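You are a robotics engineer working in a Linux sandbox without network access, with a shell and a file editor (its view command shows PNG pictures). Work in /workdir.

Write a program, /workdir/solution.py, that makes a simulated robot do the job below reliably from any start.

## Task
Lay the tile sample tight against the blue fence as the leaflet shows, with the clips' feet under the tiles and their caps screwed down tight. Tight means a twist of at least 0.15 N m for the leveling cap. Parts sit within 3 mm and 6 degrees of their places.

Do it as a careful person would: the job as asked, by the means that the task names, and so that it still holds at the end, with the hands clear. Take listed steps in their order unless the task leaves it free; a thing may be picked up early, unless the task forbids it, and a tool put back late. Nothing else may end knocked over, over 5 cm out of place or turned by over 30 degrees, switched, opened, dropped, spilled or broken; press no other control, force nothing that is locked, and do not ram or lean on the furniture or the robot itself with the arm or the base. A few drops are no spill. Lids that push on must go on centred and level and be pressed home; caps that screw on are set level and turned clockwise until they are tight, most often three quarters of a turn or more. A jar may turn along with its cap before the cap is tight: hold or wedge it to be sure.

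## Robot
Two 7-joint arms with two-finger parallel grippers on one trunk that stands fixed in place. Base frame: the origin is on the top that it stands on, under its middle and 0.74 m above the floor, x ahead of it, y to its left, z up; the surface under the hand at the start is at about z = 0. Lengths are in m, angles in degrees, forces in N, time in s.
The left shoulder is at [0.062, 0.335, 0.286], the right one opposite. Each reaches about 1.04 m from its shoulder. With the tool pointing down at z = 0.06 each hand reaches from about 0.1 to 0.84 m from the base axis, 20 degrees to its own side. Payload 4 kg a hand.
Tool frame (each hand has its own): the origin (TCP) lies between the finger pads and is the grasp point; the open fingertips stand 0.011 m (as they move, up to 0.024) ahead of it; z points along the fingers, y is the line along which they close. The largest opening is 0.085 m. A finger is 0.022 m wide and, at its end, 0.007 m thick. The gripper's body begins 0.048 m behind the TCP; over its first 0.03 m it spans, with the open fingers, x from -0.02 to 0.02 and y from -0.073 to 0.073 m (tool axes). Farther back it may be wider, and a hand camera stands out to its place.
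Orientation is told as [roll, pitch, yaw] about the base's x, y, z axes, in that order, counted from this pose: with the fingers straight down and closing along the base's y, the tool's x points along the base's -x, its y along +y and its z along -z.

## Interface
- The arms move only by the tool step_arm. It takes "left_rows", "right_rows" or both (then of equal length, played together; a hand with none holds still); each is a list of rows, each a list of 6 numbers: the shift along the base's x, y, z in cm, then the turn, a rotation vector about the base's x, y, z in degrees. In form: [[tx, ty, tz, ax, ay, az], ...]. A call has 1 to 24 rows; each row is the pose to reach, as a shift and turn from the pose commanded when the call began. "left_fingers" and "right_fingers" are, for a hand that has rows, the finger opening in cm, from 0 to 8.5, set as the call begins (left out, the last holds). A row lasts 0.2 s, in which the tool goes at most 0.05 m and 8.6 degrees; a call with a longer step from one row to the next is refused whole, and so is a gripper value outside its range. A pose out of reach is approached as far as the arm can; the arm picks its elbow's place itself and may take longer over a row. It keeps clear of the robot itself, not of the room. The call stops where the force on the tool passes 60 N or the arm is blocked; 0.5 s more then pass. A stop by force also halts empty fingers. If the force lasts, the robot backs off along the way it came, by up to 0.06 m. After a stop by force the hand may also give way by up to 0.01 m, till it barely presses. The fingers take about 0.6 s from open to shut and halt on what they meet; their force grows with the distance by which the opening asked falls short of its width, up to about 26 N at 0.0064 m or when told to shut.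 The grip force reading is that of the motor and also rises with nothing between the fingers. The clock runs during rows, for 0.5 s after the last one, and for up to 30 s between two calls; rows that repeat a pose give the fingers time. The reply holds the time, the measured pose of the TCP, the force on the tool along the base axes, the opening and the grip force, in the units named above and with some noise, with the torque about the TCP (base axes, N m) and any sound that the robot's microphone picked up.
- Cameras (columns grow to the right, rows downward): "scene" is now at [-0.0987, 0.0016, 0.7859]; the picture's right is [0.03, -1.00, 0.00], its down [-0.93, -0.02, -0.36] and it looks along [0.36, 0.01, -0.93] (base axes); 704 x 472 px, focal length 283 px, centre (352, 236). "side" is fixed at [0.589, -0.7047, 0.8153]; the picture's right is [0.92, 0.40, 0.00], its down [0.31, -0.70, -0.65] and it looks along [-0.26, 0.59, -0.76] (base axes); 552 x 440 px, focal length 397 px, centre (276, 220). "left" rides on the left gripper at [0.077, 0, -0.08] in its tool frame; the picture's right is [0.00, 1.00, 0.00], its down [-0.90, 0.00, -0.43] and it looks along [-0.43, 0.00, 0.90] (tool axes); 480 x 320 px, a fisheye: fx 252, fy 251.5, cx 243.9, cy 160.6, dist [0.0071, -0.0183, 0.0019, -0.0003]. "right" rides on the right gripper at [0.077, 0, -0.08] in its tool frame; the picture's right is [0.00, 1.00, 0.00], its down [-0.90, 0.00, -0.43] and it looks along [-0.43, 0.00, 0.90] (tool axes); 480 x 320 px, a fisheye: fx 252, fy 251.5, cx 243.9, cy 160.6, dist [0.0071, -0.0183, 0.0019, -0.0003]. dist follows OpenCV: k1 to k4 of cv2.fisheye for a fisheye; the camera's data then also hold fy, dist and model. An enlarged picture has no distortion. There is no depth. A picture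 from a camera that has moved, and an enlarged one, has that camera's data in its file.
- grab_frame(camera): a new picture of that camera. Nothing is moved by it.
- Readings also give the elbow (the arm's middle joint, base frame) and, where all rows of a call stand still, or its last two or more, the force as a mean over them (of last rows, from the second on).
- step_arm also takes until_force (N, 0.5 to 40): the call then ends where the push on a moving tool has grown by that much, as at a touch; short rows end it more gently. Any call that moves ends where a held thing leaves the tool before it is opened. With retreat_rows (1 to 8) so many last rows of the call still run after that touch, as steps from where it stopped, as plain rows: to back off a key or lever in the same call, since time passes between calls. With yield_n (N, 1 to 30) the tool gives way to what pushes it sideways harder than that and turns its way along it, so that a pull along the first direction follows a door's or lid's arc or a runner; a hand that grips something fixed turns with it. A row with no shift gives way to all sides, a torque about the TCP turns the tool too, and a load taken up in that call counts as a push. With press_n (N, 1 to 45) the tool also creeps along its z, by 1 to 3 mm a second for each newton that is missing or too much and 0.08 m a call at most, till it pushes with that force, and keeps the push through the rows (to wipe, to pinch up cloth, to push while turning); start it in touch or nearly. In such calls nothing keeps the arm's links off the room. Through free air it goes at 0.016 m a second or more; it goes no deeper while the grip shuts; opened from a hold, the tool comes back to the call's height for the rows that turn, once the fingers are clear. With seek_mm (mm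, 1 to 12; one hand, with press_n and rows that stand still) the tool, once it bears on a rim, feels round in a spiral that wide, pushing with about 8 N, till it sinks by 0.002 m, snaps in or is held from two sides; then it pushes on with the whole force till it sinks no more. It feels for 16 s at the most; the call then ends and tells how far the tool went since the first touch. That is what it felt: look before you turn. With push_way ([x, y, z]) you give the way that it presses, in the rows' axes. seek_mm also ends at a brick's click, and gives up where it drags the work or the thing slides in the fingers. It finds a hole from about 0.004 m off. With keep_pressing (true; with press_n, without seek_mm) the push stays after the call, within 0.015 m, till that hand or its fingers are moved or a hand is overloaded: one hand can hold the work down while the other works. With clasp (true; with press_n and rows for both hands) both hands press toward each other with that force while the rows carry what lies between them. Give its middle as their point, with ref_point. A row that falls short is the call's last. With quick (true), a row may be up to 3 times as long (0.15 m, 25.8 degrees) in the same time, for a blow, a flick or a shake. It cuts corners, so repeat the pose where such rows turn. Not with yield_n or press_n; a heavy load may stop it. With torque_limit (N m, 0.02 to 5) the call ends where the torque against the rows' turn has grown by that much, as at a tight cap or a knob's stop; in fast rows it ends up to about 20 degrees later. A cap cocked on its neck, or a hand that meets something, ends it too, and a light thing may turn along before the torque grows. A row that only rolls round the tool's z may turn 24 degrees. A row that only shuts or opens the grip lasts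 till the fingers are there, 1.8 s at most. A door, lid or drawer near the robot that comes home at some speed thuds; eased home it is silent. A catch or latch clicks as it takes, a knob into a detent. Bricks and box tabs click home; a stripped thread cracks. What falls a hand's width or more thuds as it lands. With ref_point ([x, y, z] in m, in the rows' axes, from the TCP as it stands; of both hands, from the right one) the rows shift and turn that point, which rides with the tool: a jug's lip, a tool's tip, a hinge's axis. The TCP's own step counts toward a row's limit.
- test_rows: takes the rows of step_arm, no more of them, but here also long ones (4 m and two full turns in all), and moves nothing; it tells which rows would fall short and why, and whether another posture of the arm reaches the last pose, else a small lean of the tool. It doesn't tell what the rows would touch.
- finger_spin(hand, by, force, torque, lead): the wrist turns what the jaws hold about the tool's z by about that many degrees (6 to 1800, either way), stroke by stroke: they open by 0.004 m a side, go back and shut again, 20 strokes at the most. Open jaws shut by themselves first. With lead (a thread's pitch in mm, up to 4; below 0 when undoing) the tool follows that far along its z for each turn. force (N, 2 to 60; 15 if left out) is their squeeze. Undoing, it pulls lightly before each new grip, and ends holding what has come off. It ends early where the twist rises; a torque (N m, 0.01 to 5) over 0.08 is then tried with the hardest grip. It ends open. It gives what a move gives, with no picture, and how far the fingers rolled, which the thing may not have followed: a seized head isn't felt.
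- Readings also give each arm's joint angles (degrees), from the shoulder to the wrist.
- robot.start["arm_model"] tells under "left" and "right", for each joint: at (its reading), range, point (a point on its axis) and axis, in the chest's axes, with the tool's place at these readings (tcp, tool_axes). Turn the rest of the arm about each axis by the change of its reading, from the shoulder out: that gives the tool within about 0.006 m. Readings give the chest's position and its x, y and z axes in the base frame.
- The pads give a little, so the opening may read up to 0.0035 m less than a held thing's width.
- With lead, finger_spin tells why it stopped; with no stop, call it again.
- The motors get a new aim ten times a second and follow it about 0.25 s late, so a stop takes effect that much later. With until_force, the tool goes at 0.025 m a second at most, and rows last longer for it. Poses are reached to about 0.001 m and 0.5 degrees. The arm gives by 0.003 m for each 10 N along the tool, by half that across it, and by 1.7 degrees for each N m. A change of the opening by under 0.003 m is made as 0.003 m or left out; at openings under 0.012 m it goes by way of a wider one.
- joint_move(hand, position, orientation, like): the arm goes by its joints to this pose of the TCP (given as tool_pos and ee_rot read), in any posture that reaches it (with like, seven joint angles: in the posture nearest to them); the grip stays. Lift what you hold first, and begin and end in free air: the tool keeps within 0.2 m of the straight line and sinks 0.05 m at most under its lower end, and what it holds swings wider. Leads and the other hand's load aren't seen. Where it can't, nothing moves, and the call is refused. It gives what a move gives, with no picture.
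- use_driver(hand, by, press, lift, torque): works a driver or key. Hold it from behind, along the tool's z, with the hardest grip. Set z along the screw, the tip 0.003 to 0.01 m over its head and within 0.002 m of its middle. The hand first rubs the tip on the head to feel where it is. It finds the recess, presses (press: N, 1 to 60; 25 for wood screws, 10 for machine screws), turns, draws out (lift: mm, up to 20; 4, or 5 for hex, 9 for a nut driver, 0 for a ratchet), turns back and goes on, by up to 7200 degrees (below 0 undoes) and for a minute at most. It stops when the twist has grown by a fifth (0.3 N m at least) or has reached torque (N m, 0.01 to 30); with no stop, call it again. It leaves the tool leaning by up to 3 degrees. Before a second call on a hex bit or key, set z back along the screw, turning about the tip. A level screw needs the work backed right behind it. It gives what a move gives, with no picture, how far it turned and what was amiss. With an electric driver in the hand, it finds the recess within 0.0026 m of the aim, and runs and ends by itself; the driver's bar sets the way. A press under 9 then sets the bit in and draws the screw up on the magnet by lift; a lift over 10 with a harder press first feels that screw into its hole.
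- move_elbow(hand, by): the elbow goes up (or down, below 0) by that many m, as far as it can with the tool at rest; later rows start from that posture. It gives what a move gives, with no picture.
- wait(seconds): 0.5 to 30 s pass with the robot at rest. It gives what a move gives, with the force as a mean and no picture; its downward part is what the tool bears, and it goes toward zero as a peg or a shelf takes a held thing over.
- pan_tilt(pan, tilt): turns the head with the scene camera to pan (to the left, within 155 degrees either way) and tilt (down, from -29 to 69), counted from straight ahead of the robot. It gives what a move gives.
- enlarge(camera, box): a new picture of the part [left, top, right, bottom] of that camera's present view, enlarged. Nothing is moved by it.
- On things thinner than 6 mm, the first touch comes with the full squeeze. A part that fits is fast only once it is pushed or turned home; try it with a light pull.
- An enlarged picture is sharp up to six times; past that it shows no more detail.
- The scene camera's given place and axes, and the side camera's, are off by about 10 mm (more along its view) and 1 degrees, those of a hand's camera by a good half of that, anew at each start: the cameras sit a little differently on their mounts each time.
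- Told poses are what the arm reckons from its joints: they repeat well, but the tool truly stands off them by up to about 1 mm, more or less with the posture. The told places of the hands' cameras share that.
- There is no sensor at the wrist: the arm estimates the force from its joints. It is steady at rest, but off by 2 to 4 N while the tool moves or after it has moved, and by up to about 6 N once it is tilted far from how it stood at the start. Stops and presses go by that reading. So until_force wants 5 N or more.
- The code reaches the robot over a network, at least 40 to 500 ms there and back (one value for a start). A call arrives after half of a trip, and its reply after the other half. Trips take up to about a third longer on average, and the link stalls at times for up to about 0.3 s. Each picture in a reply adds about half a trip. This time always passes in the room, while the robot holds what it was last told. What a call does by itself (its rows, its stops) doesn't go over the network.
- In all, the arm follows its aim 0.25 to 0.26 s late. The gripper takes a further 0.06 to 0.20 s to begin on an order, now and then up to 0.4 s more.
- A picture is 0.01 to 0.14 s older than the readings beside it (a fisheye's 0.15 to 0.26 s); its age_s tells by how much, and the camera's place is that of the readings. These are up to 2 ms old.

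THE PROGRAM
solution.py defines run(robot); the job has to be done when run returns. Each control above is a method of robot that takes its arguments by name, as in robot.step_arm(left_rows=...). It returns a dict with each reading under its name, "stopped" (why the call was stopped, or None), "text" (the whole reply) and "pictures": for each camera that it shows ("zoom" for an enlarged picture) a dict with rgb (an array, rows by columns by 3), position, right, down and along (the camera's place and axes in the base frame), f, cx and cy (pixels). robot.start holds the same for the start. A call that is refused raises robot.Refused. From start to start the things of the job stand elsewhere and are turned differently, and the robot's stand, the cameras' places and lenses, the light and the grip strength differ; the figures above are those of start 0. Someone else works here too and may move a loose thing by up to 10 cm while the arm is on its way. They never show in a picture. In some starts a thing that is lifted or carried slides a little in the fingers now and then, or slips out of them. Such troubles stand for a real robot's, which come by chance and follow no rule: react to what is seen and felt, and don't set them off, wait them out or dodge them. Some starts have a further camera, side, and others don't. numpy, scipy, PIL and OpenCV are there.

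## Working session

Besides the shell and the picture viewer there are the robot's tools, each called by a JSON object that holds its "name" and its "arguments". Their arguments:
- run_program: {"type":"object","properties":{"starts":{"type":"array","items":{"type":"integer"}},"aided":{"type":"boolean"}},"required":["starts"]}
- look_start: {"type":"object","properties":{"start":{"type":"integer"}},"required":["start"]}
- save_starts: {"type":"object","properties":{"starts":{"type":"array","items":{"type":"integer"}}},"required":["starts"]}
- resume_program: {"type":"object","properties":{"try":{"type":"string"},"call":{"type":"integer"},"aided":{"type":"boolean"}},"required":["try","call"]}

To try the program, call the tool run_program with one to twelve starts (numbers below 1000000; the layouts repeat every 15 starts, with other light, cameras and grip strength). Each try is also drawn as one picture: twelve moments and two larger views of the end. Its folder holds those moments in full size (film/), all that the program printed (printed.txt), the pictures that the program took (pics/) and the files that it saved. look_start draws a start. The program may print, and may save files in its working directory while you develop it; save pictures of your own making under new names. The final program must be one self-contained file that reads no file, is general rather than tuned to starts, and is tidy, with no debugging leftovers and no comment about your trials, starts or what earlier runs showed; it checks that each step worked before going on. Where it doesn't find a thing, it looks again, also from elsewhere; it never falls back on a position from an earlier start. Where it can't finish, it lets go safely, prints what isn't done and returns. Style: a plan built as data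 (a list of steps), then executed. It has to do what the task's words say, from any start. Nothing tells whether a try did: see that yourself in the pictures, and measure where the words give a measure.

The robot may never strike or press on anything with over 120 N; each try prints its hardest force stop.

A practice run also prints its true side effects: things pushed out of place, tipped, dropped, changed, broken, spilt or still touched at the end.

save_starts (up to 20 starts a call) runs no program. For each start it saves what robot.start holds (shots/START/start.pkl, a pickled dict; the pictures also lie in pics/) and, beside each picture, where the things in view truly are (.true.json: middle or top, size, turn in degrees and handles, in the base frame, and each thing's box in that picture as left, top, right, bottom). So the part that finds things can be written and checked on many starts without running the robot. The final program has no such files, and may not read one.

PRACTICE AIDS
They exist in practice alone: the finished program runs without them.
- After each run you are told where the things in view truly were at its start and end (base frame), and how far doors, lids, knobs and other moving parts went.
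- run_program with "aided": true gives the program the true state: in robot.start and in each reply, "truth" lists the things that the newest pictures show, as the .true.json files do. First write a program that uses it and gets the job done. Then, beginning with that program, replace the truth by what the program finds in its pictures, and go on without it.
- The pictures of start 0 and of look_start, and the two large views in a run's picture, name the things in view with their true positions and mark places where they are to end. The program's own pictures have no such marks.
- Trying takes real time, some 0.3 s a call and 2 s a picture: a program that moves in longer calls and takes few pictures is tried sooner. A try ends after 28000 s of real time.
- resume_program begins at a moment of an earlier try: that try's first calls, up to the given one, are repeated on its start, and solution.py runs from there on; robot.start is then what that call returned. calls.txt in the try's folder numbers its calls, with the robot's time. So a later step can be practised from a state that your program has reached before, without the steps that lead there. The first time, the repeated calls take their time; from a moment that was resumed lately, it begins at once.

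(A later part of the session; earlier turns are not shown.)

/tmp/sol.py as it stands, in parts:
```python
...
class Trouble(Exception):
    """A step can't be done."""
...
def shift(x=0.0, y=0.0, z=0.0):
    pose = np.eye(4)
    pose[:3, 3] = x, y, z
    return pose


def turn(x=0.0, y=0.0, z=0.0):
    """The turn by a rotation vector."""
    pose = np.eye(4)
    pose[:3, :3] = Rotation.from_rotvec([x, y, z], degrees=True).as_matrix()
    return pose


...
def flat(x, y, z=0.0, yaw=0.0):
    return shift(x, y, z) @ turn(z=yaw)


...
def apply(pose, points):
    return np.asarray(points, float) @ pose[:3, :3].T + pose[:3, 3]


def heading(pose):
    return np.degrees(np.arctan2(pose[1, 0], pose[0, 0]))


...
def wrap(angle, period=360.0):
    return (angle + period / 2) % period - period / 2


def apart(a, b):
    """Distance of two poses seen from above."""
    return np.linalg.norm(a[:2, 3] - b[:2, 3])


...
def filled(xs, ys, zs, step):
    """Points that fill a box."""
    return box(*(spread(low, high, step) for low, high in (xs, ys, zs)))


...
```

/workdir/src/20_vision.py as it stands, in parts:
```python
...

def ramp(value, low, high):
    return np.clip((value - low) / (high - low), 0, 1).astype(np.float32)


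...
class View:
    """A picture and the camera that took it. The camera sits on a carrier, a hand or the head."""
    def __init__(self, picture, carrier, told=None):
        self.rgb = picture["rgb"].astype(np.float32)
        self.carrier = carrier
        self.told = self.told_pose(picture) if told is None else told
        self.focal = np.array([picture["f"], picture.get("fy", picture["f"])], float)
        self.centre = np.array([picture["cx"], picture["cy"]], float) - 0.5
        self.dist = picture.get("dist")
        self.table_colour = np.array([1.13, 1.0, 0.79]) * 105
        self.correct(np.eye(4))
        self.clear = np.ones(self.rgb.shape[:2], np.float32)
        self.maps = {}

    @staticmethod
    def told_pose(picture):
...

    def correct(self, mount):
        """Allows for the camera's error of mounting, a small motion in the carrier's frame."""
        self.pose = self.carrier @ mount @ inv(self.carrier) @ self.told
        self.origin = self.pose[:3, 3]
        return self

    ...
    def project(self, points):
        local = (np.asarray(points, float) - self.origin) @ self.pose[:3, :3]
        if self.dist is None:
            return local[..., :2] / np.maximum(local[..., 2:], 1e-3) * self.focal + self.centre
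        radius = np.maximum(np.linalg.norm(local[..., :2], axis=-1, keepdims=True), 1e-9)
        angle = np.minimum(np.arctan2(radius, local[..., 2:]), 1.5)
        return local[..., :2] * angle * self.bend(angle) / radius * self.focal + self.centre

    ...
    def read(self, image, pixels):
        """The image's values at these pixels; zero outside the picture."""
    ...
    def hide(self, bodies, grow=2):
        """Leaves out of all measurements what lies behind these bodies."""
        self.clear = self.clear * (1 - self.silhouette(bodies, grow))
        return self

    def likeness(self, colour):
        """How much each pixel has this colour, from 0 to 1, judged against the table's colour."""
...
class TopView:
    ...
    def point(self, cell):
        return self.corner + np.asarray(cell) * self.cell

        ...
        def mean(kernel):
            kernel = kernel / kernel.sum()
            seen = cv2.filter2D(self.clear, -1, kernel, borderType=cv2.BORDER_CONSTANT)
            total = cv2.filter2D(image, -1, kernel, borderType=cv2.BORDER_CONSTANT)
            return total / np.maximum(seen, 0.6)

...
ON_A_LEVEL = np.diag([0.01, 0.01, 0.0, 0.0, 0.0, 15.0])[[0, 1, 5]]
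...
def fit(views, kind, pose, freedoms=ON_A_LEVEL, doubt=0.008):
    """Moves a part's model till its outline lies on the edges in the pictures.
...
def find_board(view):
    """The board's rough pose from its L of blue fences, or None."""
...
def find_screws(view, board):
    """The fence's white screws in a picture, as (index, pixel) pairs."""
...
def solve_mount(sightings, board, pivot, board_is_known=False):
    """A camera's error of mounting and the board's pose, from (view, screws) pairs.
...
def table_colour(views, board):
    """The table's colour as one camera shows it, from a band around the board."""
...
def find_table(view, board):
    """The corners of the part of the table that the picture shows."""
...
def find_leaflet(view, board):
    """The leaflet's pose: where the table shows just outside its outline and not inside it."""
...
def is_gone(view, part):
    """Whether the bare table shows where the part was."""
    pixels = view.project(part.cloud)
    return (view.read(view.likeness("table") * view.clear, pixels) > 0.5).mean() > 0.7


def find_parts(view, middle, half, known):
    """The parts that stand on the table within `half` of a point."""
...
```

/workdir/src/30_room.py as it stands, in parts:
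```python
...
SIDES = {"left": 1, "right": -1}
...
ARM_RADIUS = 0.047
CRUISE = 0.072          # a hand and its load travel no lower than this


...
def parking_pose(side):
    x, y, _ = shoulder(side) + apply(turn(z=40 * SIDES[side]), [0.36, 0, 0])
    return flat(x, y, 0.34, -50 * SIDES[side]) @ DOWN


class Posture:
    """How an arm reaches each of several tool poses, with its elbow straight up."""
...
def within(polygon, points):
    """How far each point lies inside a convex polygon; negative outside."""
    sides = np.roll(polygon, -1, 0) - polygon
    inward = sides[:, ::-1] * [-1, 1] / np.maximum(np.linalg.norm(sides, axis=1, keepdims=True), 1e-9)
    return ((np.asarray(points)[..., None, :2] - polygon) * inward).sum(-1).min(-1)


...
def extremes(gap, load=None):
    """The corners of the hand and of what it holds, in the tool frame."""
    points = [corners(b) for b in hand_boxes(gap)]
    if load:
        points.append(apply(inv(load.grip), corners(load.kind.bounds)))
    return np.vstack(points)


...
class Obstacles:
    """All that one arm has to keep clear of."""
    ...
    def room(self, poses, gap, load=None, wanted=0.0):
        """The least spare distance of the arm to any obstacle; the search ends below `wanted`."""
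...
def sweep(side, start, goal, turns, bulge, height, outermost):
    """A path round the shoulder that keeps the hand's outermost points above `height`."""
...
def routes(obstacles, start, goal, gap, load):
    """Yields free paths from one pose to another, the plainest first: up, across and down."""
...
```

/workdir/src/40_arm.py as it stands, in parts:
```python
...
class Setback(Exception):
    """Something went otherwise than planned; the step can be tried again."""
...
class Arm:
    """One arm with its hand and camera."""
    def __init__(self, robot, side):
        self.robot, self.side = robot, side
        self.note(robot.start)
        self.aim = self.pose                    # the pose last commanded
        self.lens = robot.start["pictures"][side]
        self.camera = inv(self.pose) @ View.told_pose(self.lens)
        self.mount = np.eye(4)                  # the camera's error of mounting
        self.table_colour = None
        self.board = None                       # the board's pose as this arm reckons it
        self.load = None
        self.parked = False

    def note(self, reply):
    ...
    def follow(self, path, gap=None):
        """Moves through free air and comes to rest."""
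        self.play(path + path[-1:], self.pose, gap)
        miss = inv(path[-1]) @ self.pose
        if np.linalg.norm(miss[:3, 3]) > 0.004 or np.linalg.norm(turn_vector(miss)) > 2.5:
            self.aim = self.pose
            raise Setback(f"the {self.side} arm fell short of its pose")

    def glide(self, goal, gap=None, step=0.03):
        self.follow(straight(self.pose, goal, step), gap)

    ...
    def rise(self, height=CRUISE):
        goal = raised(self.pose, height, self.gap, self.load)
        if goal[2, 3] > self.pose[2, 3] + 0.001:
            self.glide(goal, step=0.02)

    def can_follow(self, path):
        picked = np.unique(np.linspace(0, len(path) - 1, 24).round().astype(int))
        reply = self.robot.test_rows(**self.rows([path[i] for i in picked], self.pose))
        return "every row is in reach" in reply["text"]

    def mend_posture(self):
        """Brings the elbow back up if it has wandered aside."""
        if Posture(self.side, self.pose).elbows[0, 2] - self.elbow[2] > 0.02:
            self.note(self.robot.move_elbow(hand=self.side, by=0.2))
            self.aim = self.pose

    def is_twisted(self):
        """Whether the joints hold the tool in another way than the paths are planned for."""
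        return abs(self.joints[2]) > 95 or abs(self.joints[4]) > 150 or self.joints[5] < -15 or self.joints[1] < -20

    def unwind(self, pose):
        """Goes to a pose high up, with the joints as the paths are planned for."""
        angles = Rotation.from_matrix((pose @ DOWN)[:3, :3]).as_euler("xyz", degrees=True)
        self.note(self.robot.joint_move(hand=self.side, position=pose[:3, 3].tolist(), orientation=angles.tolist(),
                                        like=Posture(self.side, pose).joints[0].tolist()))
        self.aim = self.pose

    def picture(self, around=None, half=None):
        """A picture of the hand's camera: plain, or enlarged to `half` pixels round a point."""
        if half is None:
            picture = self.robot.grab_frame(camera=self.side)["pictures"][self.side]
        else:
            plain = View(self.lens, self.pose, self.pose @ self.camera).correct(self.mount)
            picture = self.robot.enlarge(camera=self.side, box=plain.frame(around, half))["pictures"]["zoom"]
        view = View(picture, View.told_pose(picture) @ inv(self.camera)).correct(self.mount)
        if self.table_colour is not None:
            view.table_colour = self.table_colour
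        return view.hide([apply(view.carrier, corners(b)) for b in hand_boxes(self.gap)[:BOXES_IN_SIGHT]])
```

View /workdir/v/a.png

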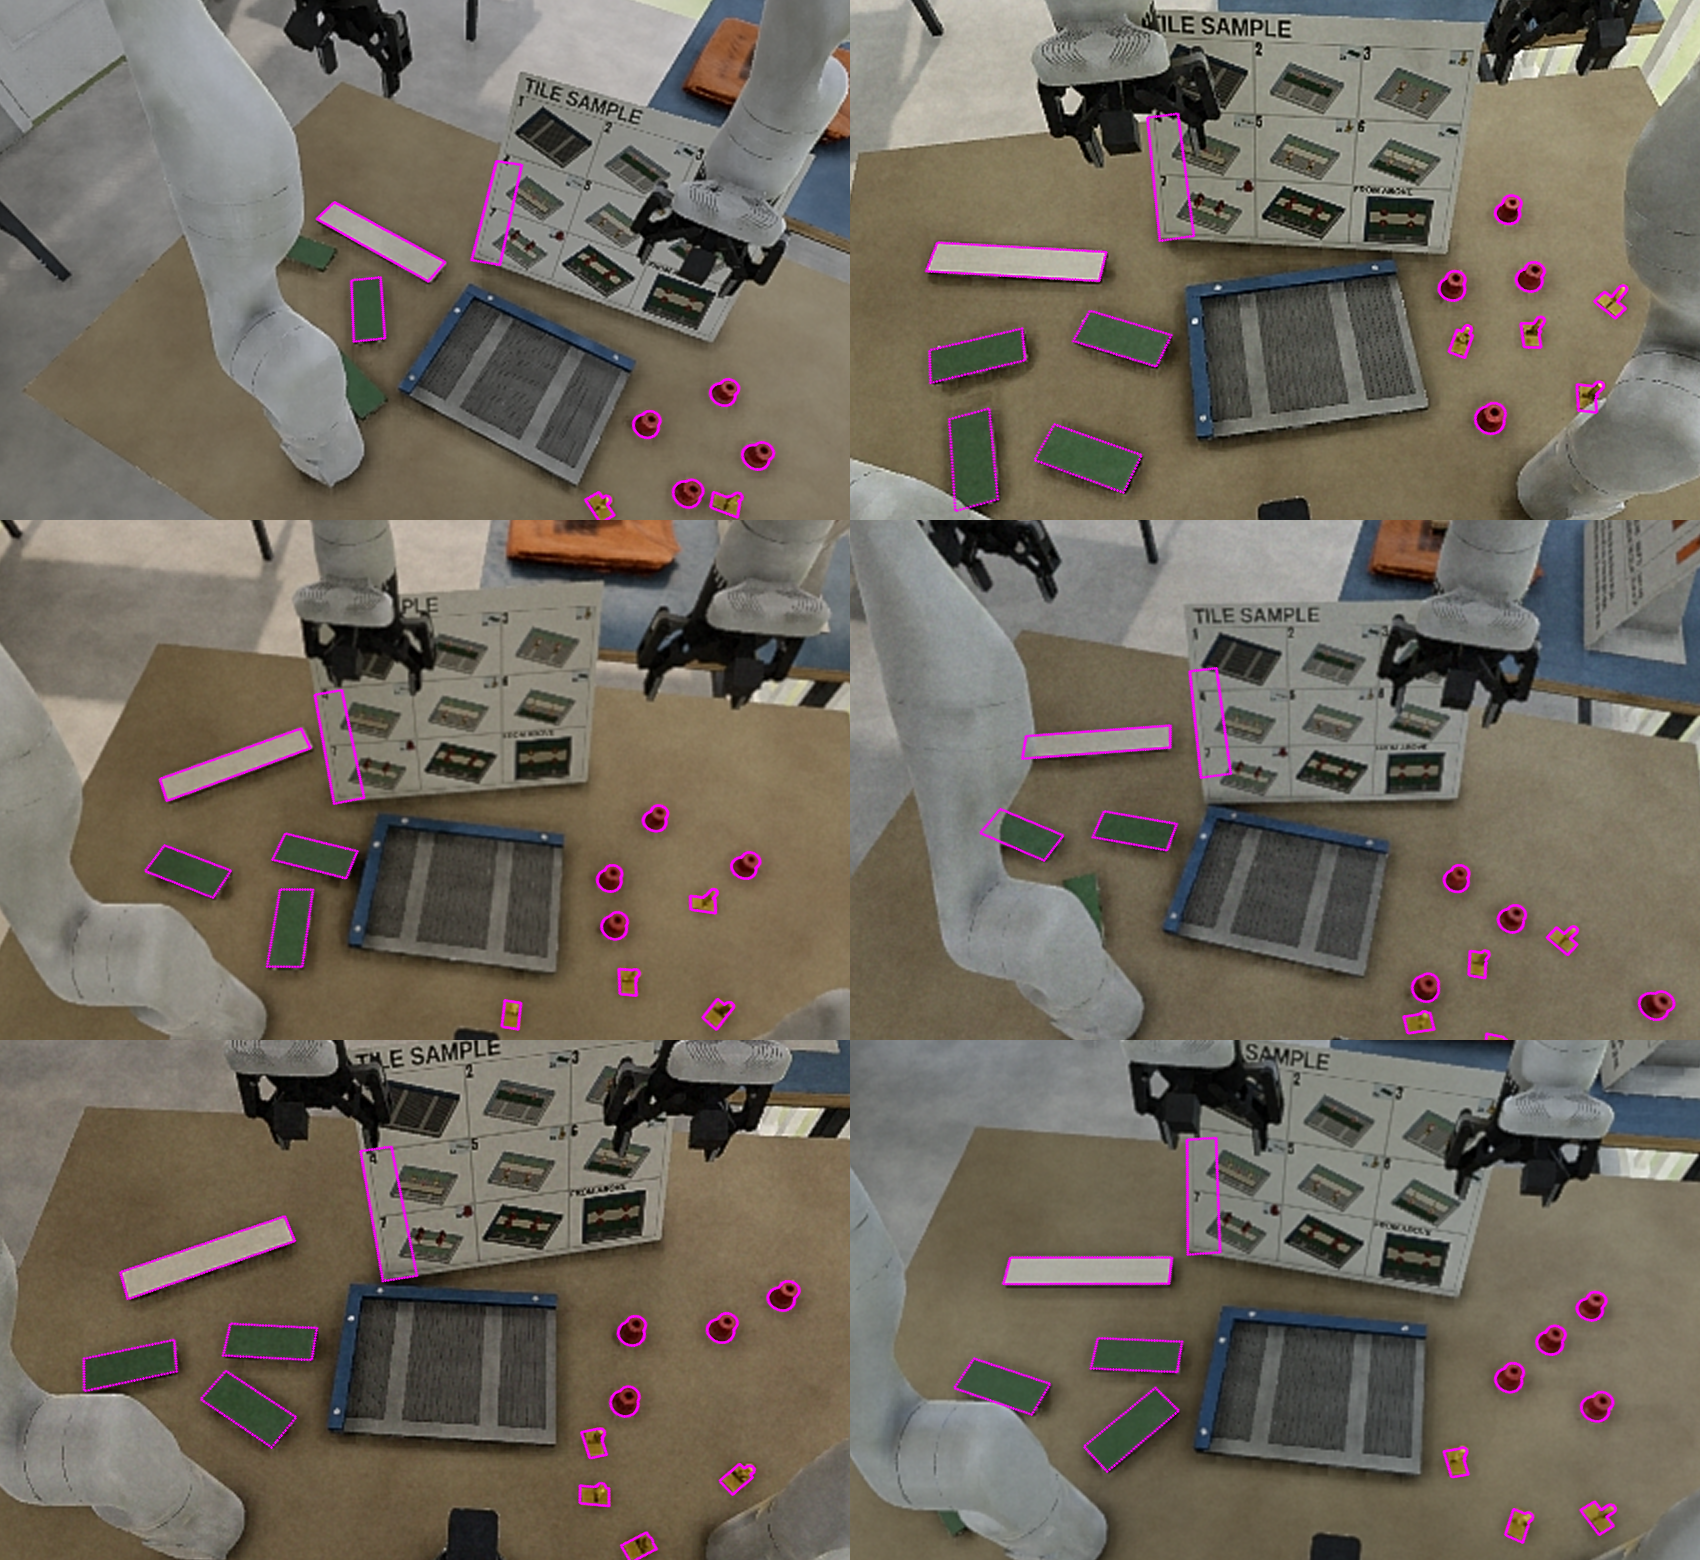

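```bash
cd /workdir && cat > src/50_bench.py <<'EOF'


# ---------------------------------------------------------------------------- the robot's bench

@dataclass(frozen=True)
class Place:
    """Where a part belongs, in the board's frame."""
    kind: Kind
    x: float
    y: float
    z: float

    @property
    def pose(self):
        return shift(self.x, self.y, self.z)


def on_board(board, point, margin=0.0):
    return all(low - margin < value < high + margin for value, (low, high) in zip(apply(inv(board), point), BED))


class Bench:
    """What the robot knows of its table, and how it looks at it and gets about over it."""

    def __init__(self, robot):
        self.robot = robot
        self.arms = [Arm(robot, side) for side in SIDES]
        self.board = None
        self.leaflet = self.table = None        # in the board's frame
        self.loose = []                         # the parts on the table
        self.laid = {}                          # place -> its part's pose in the board's frame

    # Getting about

    def outline_of_table(self):
        return apply(self.board, self.table)[:, :2]

    def obstacles(self, arm, without=()):
        board = self.board if arm.board is None else arm.board
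        clouds = [part.cloud for part in self.loose if part not in without]
        clouds += [apply(board @ pose, place.kind.cloud) for place, pose in self.laid.items() if place not in without]
        return Obstacles(arm.side, board, board @ self.leaflet, self.outline_of_table(), clouds)

    def effort(self, arm, poses):
        """A measure of how far and how awkward each pose is for this arm."""
        poses = np.reshape(poses, (-1, 4, 4))
        posture = Posture(arm.side, poses)
        swap = any(not other.parked for other in self.arms if other is not arm)
        return (posture.strain + np.linalg.norm(poses[:, :3, 3] - arm.pose[:3, 3], axis=1)
                + abs(posture.joints[:, 6] - arm.joints[6]) / 400 + 0.6 * swap)

    def easiest(self, options, is_free):
        """Of (arm, pose, drawback) options, the easiest (arm, pose) that is free."""
        costs = np.array([drawback for _, _, drawback in options], float)
        for arm in self.arms:
            own = [i for i, option in enumerate(options) if option[0] is arm]
            if own:
                costs[own] += self.effort(arm, [options[i][1] for i in own])
        obstacles = {arm: self.obstacles(arm) for arm in self.arms}
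        for i in np.argsort(costs)[:np.isfinite(costs).sum()]:
            arm, pose, _ = options[i]
            if is_free(obstacles[arm], pose):
                return arm, pose
        raise Setback("no hand can get there")

    def travel(self, arm, goal, gap=None):
        """Takes a hand to a pose through free air, with the other one out of the way."""
        for other in self.arms:
            if other is not arm:
                self.park(other)
        if gap is not None and abs(gap - arm.gap) > 0.003:
            arm.rise()
        arm.mend_posture()
        paths = routes(self.obstacles(arm), arm.pose, goal, max(arm.gap, gap or 0), arm.load)
        path = next(filter(arm.can_follow, itertools.islice(paths, 6)), None)
        if path is None:
            raise Setback(f"the {arm.side} hand has no free way")
        arm.follow(path, gap)

    def park(self, arm):
        if not arm.parked:
            goal = parking_pose(arm.side)
            arm.mend_posture()
            paths = routes(self.obstacles(arm), arm.pose, goal, arm.gap, arm.load) if self.leaflet is not None else []
            path = next(filter(arm.can_follow, itertools.islice(paths, 6)), None)
            if path is None or arm.is_twisted():
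                arm.withdraw(goal)
            else:
                arm.follow(path)
            arm.parked = True

    # Looking

    def view_point(self, point, height, arms=None, yaws=range(0, 360, 20), roll=None):
        """Brings a hand's camera to where it has a good view of the point. Returns the arm."""
        options = []
        for arm in arms or self.arms:
            stands = list(itertools.product(yaws, (0.2, 0.45, -0.1), (0, 0.4, -0.4, 0.8, -0.8), (1, 1.5)))
            poses = [flat(*point[:2], height * up, yaw) @ shift(back * height, aside * height) @ DOWN
                     for yaw, back, aside, up in stands]
            rolls = Posture(arm.side, poses).joints[:, 6]
            options += [(arm, pose, 2 * abs(back - 0.2) + 2 * abs(aside) + up + (roll is not None) * abs(r - (roll or 0)) / 40)
                        for pose, r, (_, back, aside, up) in zip(poses, rolls, stands)]
        arm, pose = self.easiest(options, lambda obstacles, pose: obstacles.room([pose], WIDE_OPEN) > 0.012)
        self.travel(arm, pose, WIDE_OPEN)
        return arm

    def overview(self, pan=0):
        """A picture of the whole table from the head, set right by the board's screws."""
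        for arm in self.arms:
            self.park(arm)
        self.robot.pan_tilt(pan=pan, tilt=68)
        view = View(self.robot.grab_frame(camera="scene")["pictures"]["scene"], np.eye(4))
        known = any(arm.board is not None for arm in self.arms)
        board = self.board if known else find_board(view)
        if board is None:
            raise Setback("the blue fence is not in sight")
        middle = apply(board, BOARD_MIDDLE)
        frame = view.frame(middle, 0.24 * view.focal[0] / np.linalg.norm(middle - view.origin))
        close = View(self.robot.enlarge(camera="scene", box=frame)["pictures"]["zoom"], np.eye(4))
        close.set_table_colour(view.set_table_colour(table_colour([view], board)))
        screws = find_screws(close, board)
        if len(screws) < 3:
            raise Setback("the screws of the fence are not in sight")
        mount, self.board, _ = solve_mount([(close, screws)], board, view.origin, known)
        view.correct(mount)
        hull = find_table(view, self.board)
        self.table = apply(inv(self.board), np.c_[hull, np.zeros(len(hull))])
        self.leaflet = inv(self.board) @ find_leaflet(view, self.board)
        return view

    def calibrate(self, arm):
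        """Learns how a hand's camera truly sits, and where the board is, from views of the screws."""
        board, views = self.board, []
        for spot, height, roll in CALIBRATION_VIEWS:
            self.view_point(apply(board, spot), height, [arm], roll=roll)
            views.append(arm.picture())
            if height > 0.15:
                arm.table_colour = table_colour(views, board)
            for view in views:
                view.set_table_colour(arm.table_colour)
            sightings = [(view, find_screws(view, board)) for view in views]
            if sum(len(found) for _, found in sightings) >= 6:
                arm.mount, board, miss = solve_mount(sightings, self.board, arm.camera[:3, 3])
        if sum(bool(found) for _, found in sightings) < len(views) - 2 or miss > 0.001:
            raise Setback(f"the {arm.side} camera doesn't show the fence's screws well")
        self.board = arm.board = board

    def note_parts(self, view, middle, half):
        """Brings the list of loose parts up to date with a picture. Returns those that it shows."""
        view.hide([apply(self.board @ self.leaflet, LEAFLET_HULL)], grow=3)
        seen = []
        for found in find_parts(view, middle, half, self.loose):
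            if on_board(self.board, found.middle) or within(self.outline_of_table(), found.middle) < 0:
                continue
            same = [part for part in self.loose if part.kind is found.kind and part not in seen
                    and apart(part.pose, found.pose) < 0.9 * min(part.kind.size[:2])]
            part = min(same, key=lambda p: apart(p.pose, found.pose), default=found)
            part.pose = found.pose @ turn(z=heading(part.pose) - heading(found.pose)
                                          - wrap(heading(part.pose) - heading(found.pose), part.kind.period))
            seen.append(part)
        self.loose = seen + [part for part in self.loose if part not in seen and not is_gone(view, part)]
        return seen

    def look(self, arm, point, wide=False):
        return self.note_parts(arm.picture(point, 240) if wide else arm.picture(), point, 0.2)

    def search(self, kind):
        """Looks for a part of this kind: from the head, then with the hands where the head sees least."""
        view = self.overview()
        middle = apply(self.board, BOARD_MIDDLE)
        self.note_parts(view, middle, 0.7)
        spots = middle * [1, 1, 0] + filled((-0.6, 0.6), (-0.6, 0.6), (0, 0), 0.12)
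        patch = filled((-0.06, 0.06), (-0.06, 0.06), (0, 0), 0.02)
        spots = [spot for spot in spots if within(self.outline_of_table(), spot) > 0.03
                 and not on_board(self.board, spot, 0.02) and apply(inv(self.board @ self.leaflet), spot)[0] > 0.03]
        hidden = [1 - view.read(view.likeness("table"), view.project(spot + patch)).mean() for spot in spots]
        for i in np.argsort(hidden)[::-1]:
            if any(part.kind is kind for part in self.loose):
                return
            try:
                self.look(self.view_point(spots[i], 0.18), spots[i], wide=kind is CREAM)
            except Setback:
                continue
        if not any(part.kind is kind for part in self.loose):
            raise Trouble(f"no {kind.name} is to be found")

    def measure(self, place, view, arm, model=None, freedoms=ON_A_LEVEL):
        """Updates a laid part's pose from a picture. False if it doesn't show there."""
        model = model or place.kind
        result = fit([view], model, arm.board @ self.laid[place], freedoms, doubt=0.005)
        if result.good:
            self.laid[place] = inv(arm.board) @ result.pose
        return result.good
EOF
python3 - <<'EOF'
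p='/workdir/src/20_vision.py'; s=open(p).read()
s=s.replace('''        self.table_colour = np.array([1.13, 1.0, 0.79]) * 105
        self.correct(np.eye(4))
        self.clear = np.ones(self.rgb.shape[:2], np.float32)
        self.maps = {}
''','''        self.clear = np.ones(self.rgb.shape[:2], np.float32)
        self.set_table_colour(USUAL_TABLE_COLOUR)
        self.correct(np.eye(4))
''')
s=s.replace('''    def correct(self, mount):''','''    def set_table_colour(self, colour):
        self.table_colour, self.maps = colour, {}
        return colour

    def correct(self, mount):''')
s=s.replace('''def ramp(value''','''USUAL_TABLE_COLOUR = np.array([119.0, 105.0, 83.0])


def ramp(value''')
open(p,'w').write(s)
p='/workdir/src/40_arm.py'; s=open(p).read()
s=s.replace("        self.table_colour = None\n","        self.table_colour = USUAL_TABLE_COLOUR\n")
s=s.replace('''        if self.table_colour is not None:
            view.table_colour = self.table_colour
''','''        view.set_table_colour(self.table_colour)
''')
old=s[s.index("    def unwind(self"):s.index("    def picture(self")]
new='''    def withdraw(self, goal):
        """Goes to a pose high above everything, and gets the joints as the paths are planned for."""
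        self.rise(ABOVE_ALL)
        paths = [sweep(self.side, self.pose, goal, turns, 0, ABOVE_ALL, extremes(self.gap)) for turns in (0, 1, -1)]
        for path in [] if self.is_twisted() else paths:
            posture = Posture(self.side, path)
            if posture.possible.all() and abs(np.diff(posture.joints[:, 6])).max() < 60 and self.can_follow(path):
                return self.follow(path)
        self.rise(ABOVE_ALL + 0.09)
        high = shift(z=0.08) @ goal
        angles = Rotation.from_matrix((high @ DOWN)[:3, :3]).as_euler("xyz", degrees=True)
        self.note(self.robot.joint_move(hand=self.side, position=high[:3, 3].tolist(), orientation=angles.tolist(),
                                        like=Posture(self.side, high).joints[0].tolist()))
        self.glide(goal)

'''
s=s.replace(old,new)
open(p,'w').write(s)
p='/workdir/src/30_room.py'; s=open(p).read()
s=s.replace('''CRUISE = 0.072          # a hand and its load travel no lower than this
''','''WIDE_OPEN = 0.070
CRUISE = 0.072          # a hand and its load travel no lower than this
ABOVE_ALL = 0.31        # nothing on or near the table is as tall
''')
open(p,'w').write(s)
p='/workdir/src/50_bench.py'; s=open(p).read()
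s=s.replace('''@dataclass(frozen=True)
class Place:''','''# A point of the board to look at, the tool's height and the angle of the last joint.
CALIBRATION_VIEWS = [((0.05, 0.08, 0), 0.22, -110), ((0.05, 0.08, 0), 0.22, 0), ((0.05, 0.08, 0), 0.22, 110),
                     ((0.014, 0.008, 0), 0.095, 110), ((0.014, 0.008, 0), 0.095, 0), ((0.014, 0.008, 0), 0.095, -110)]


@dataclass(frozen=True)
class Place:''')
open(p,'w').write(s)
EOF
```

```text
(no output)
```

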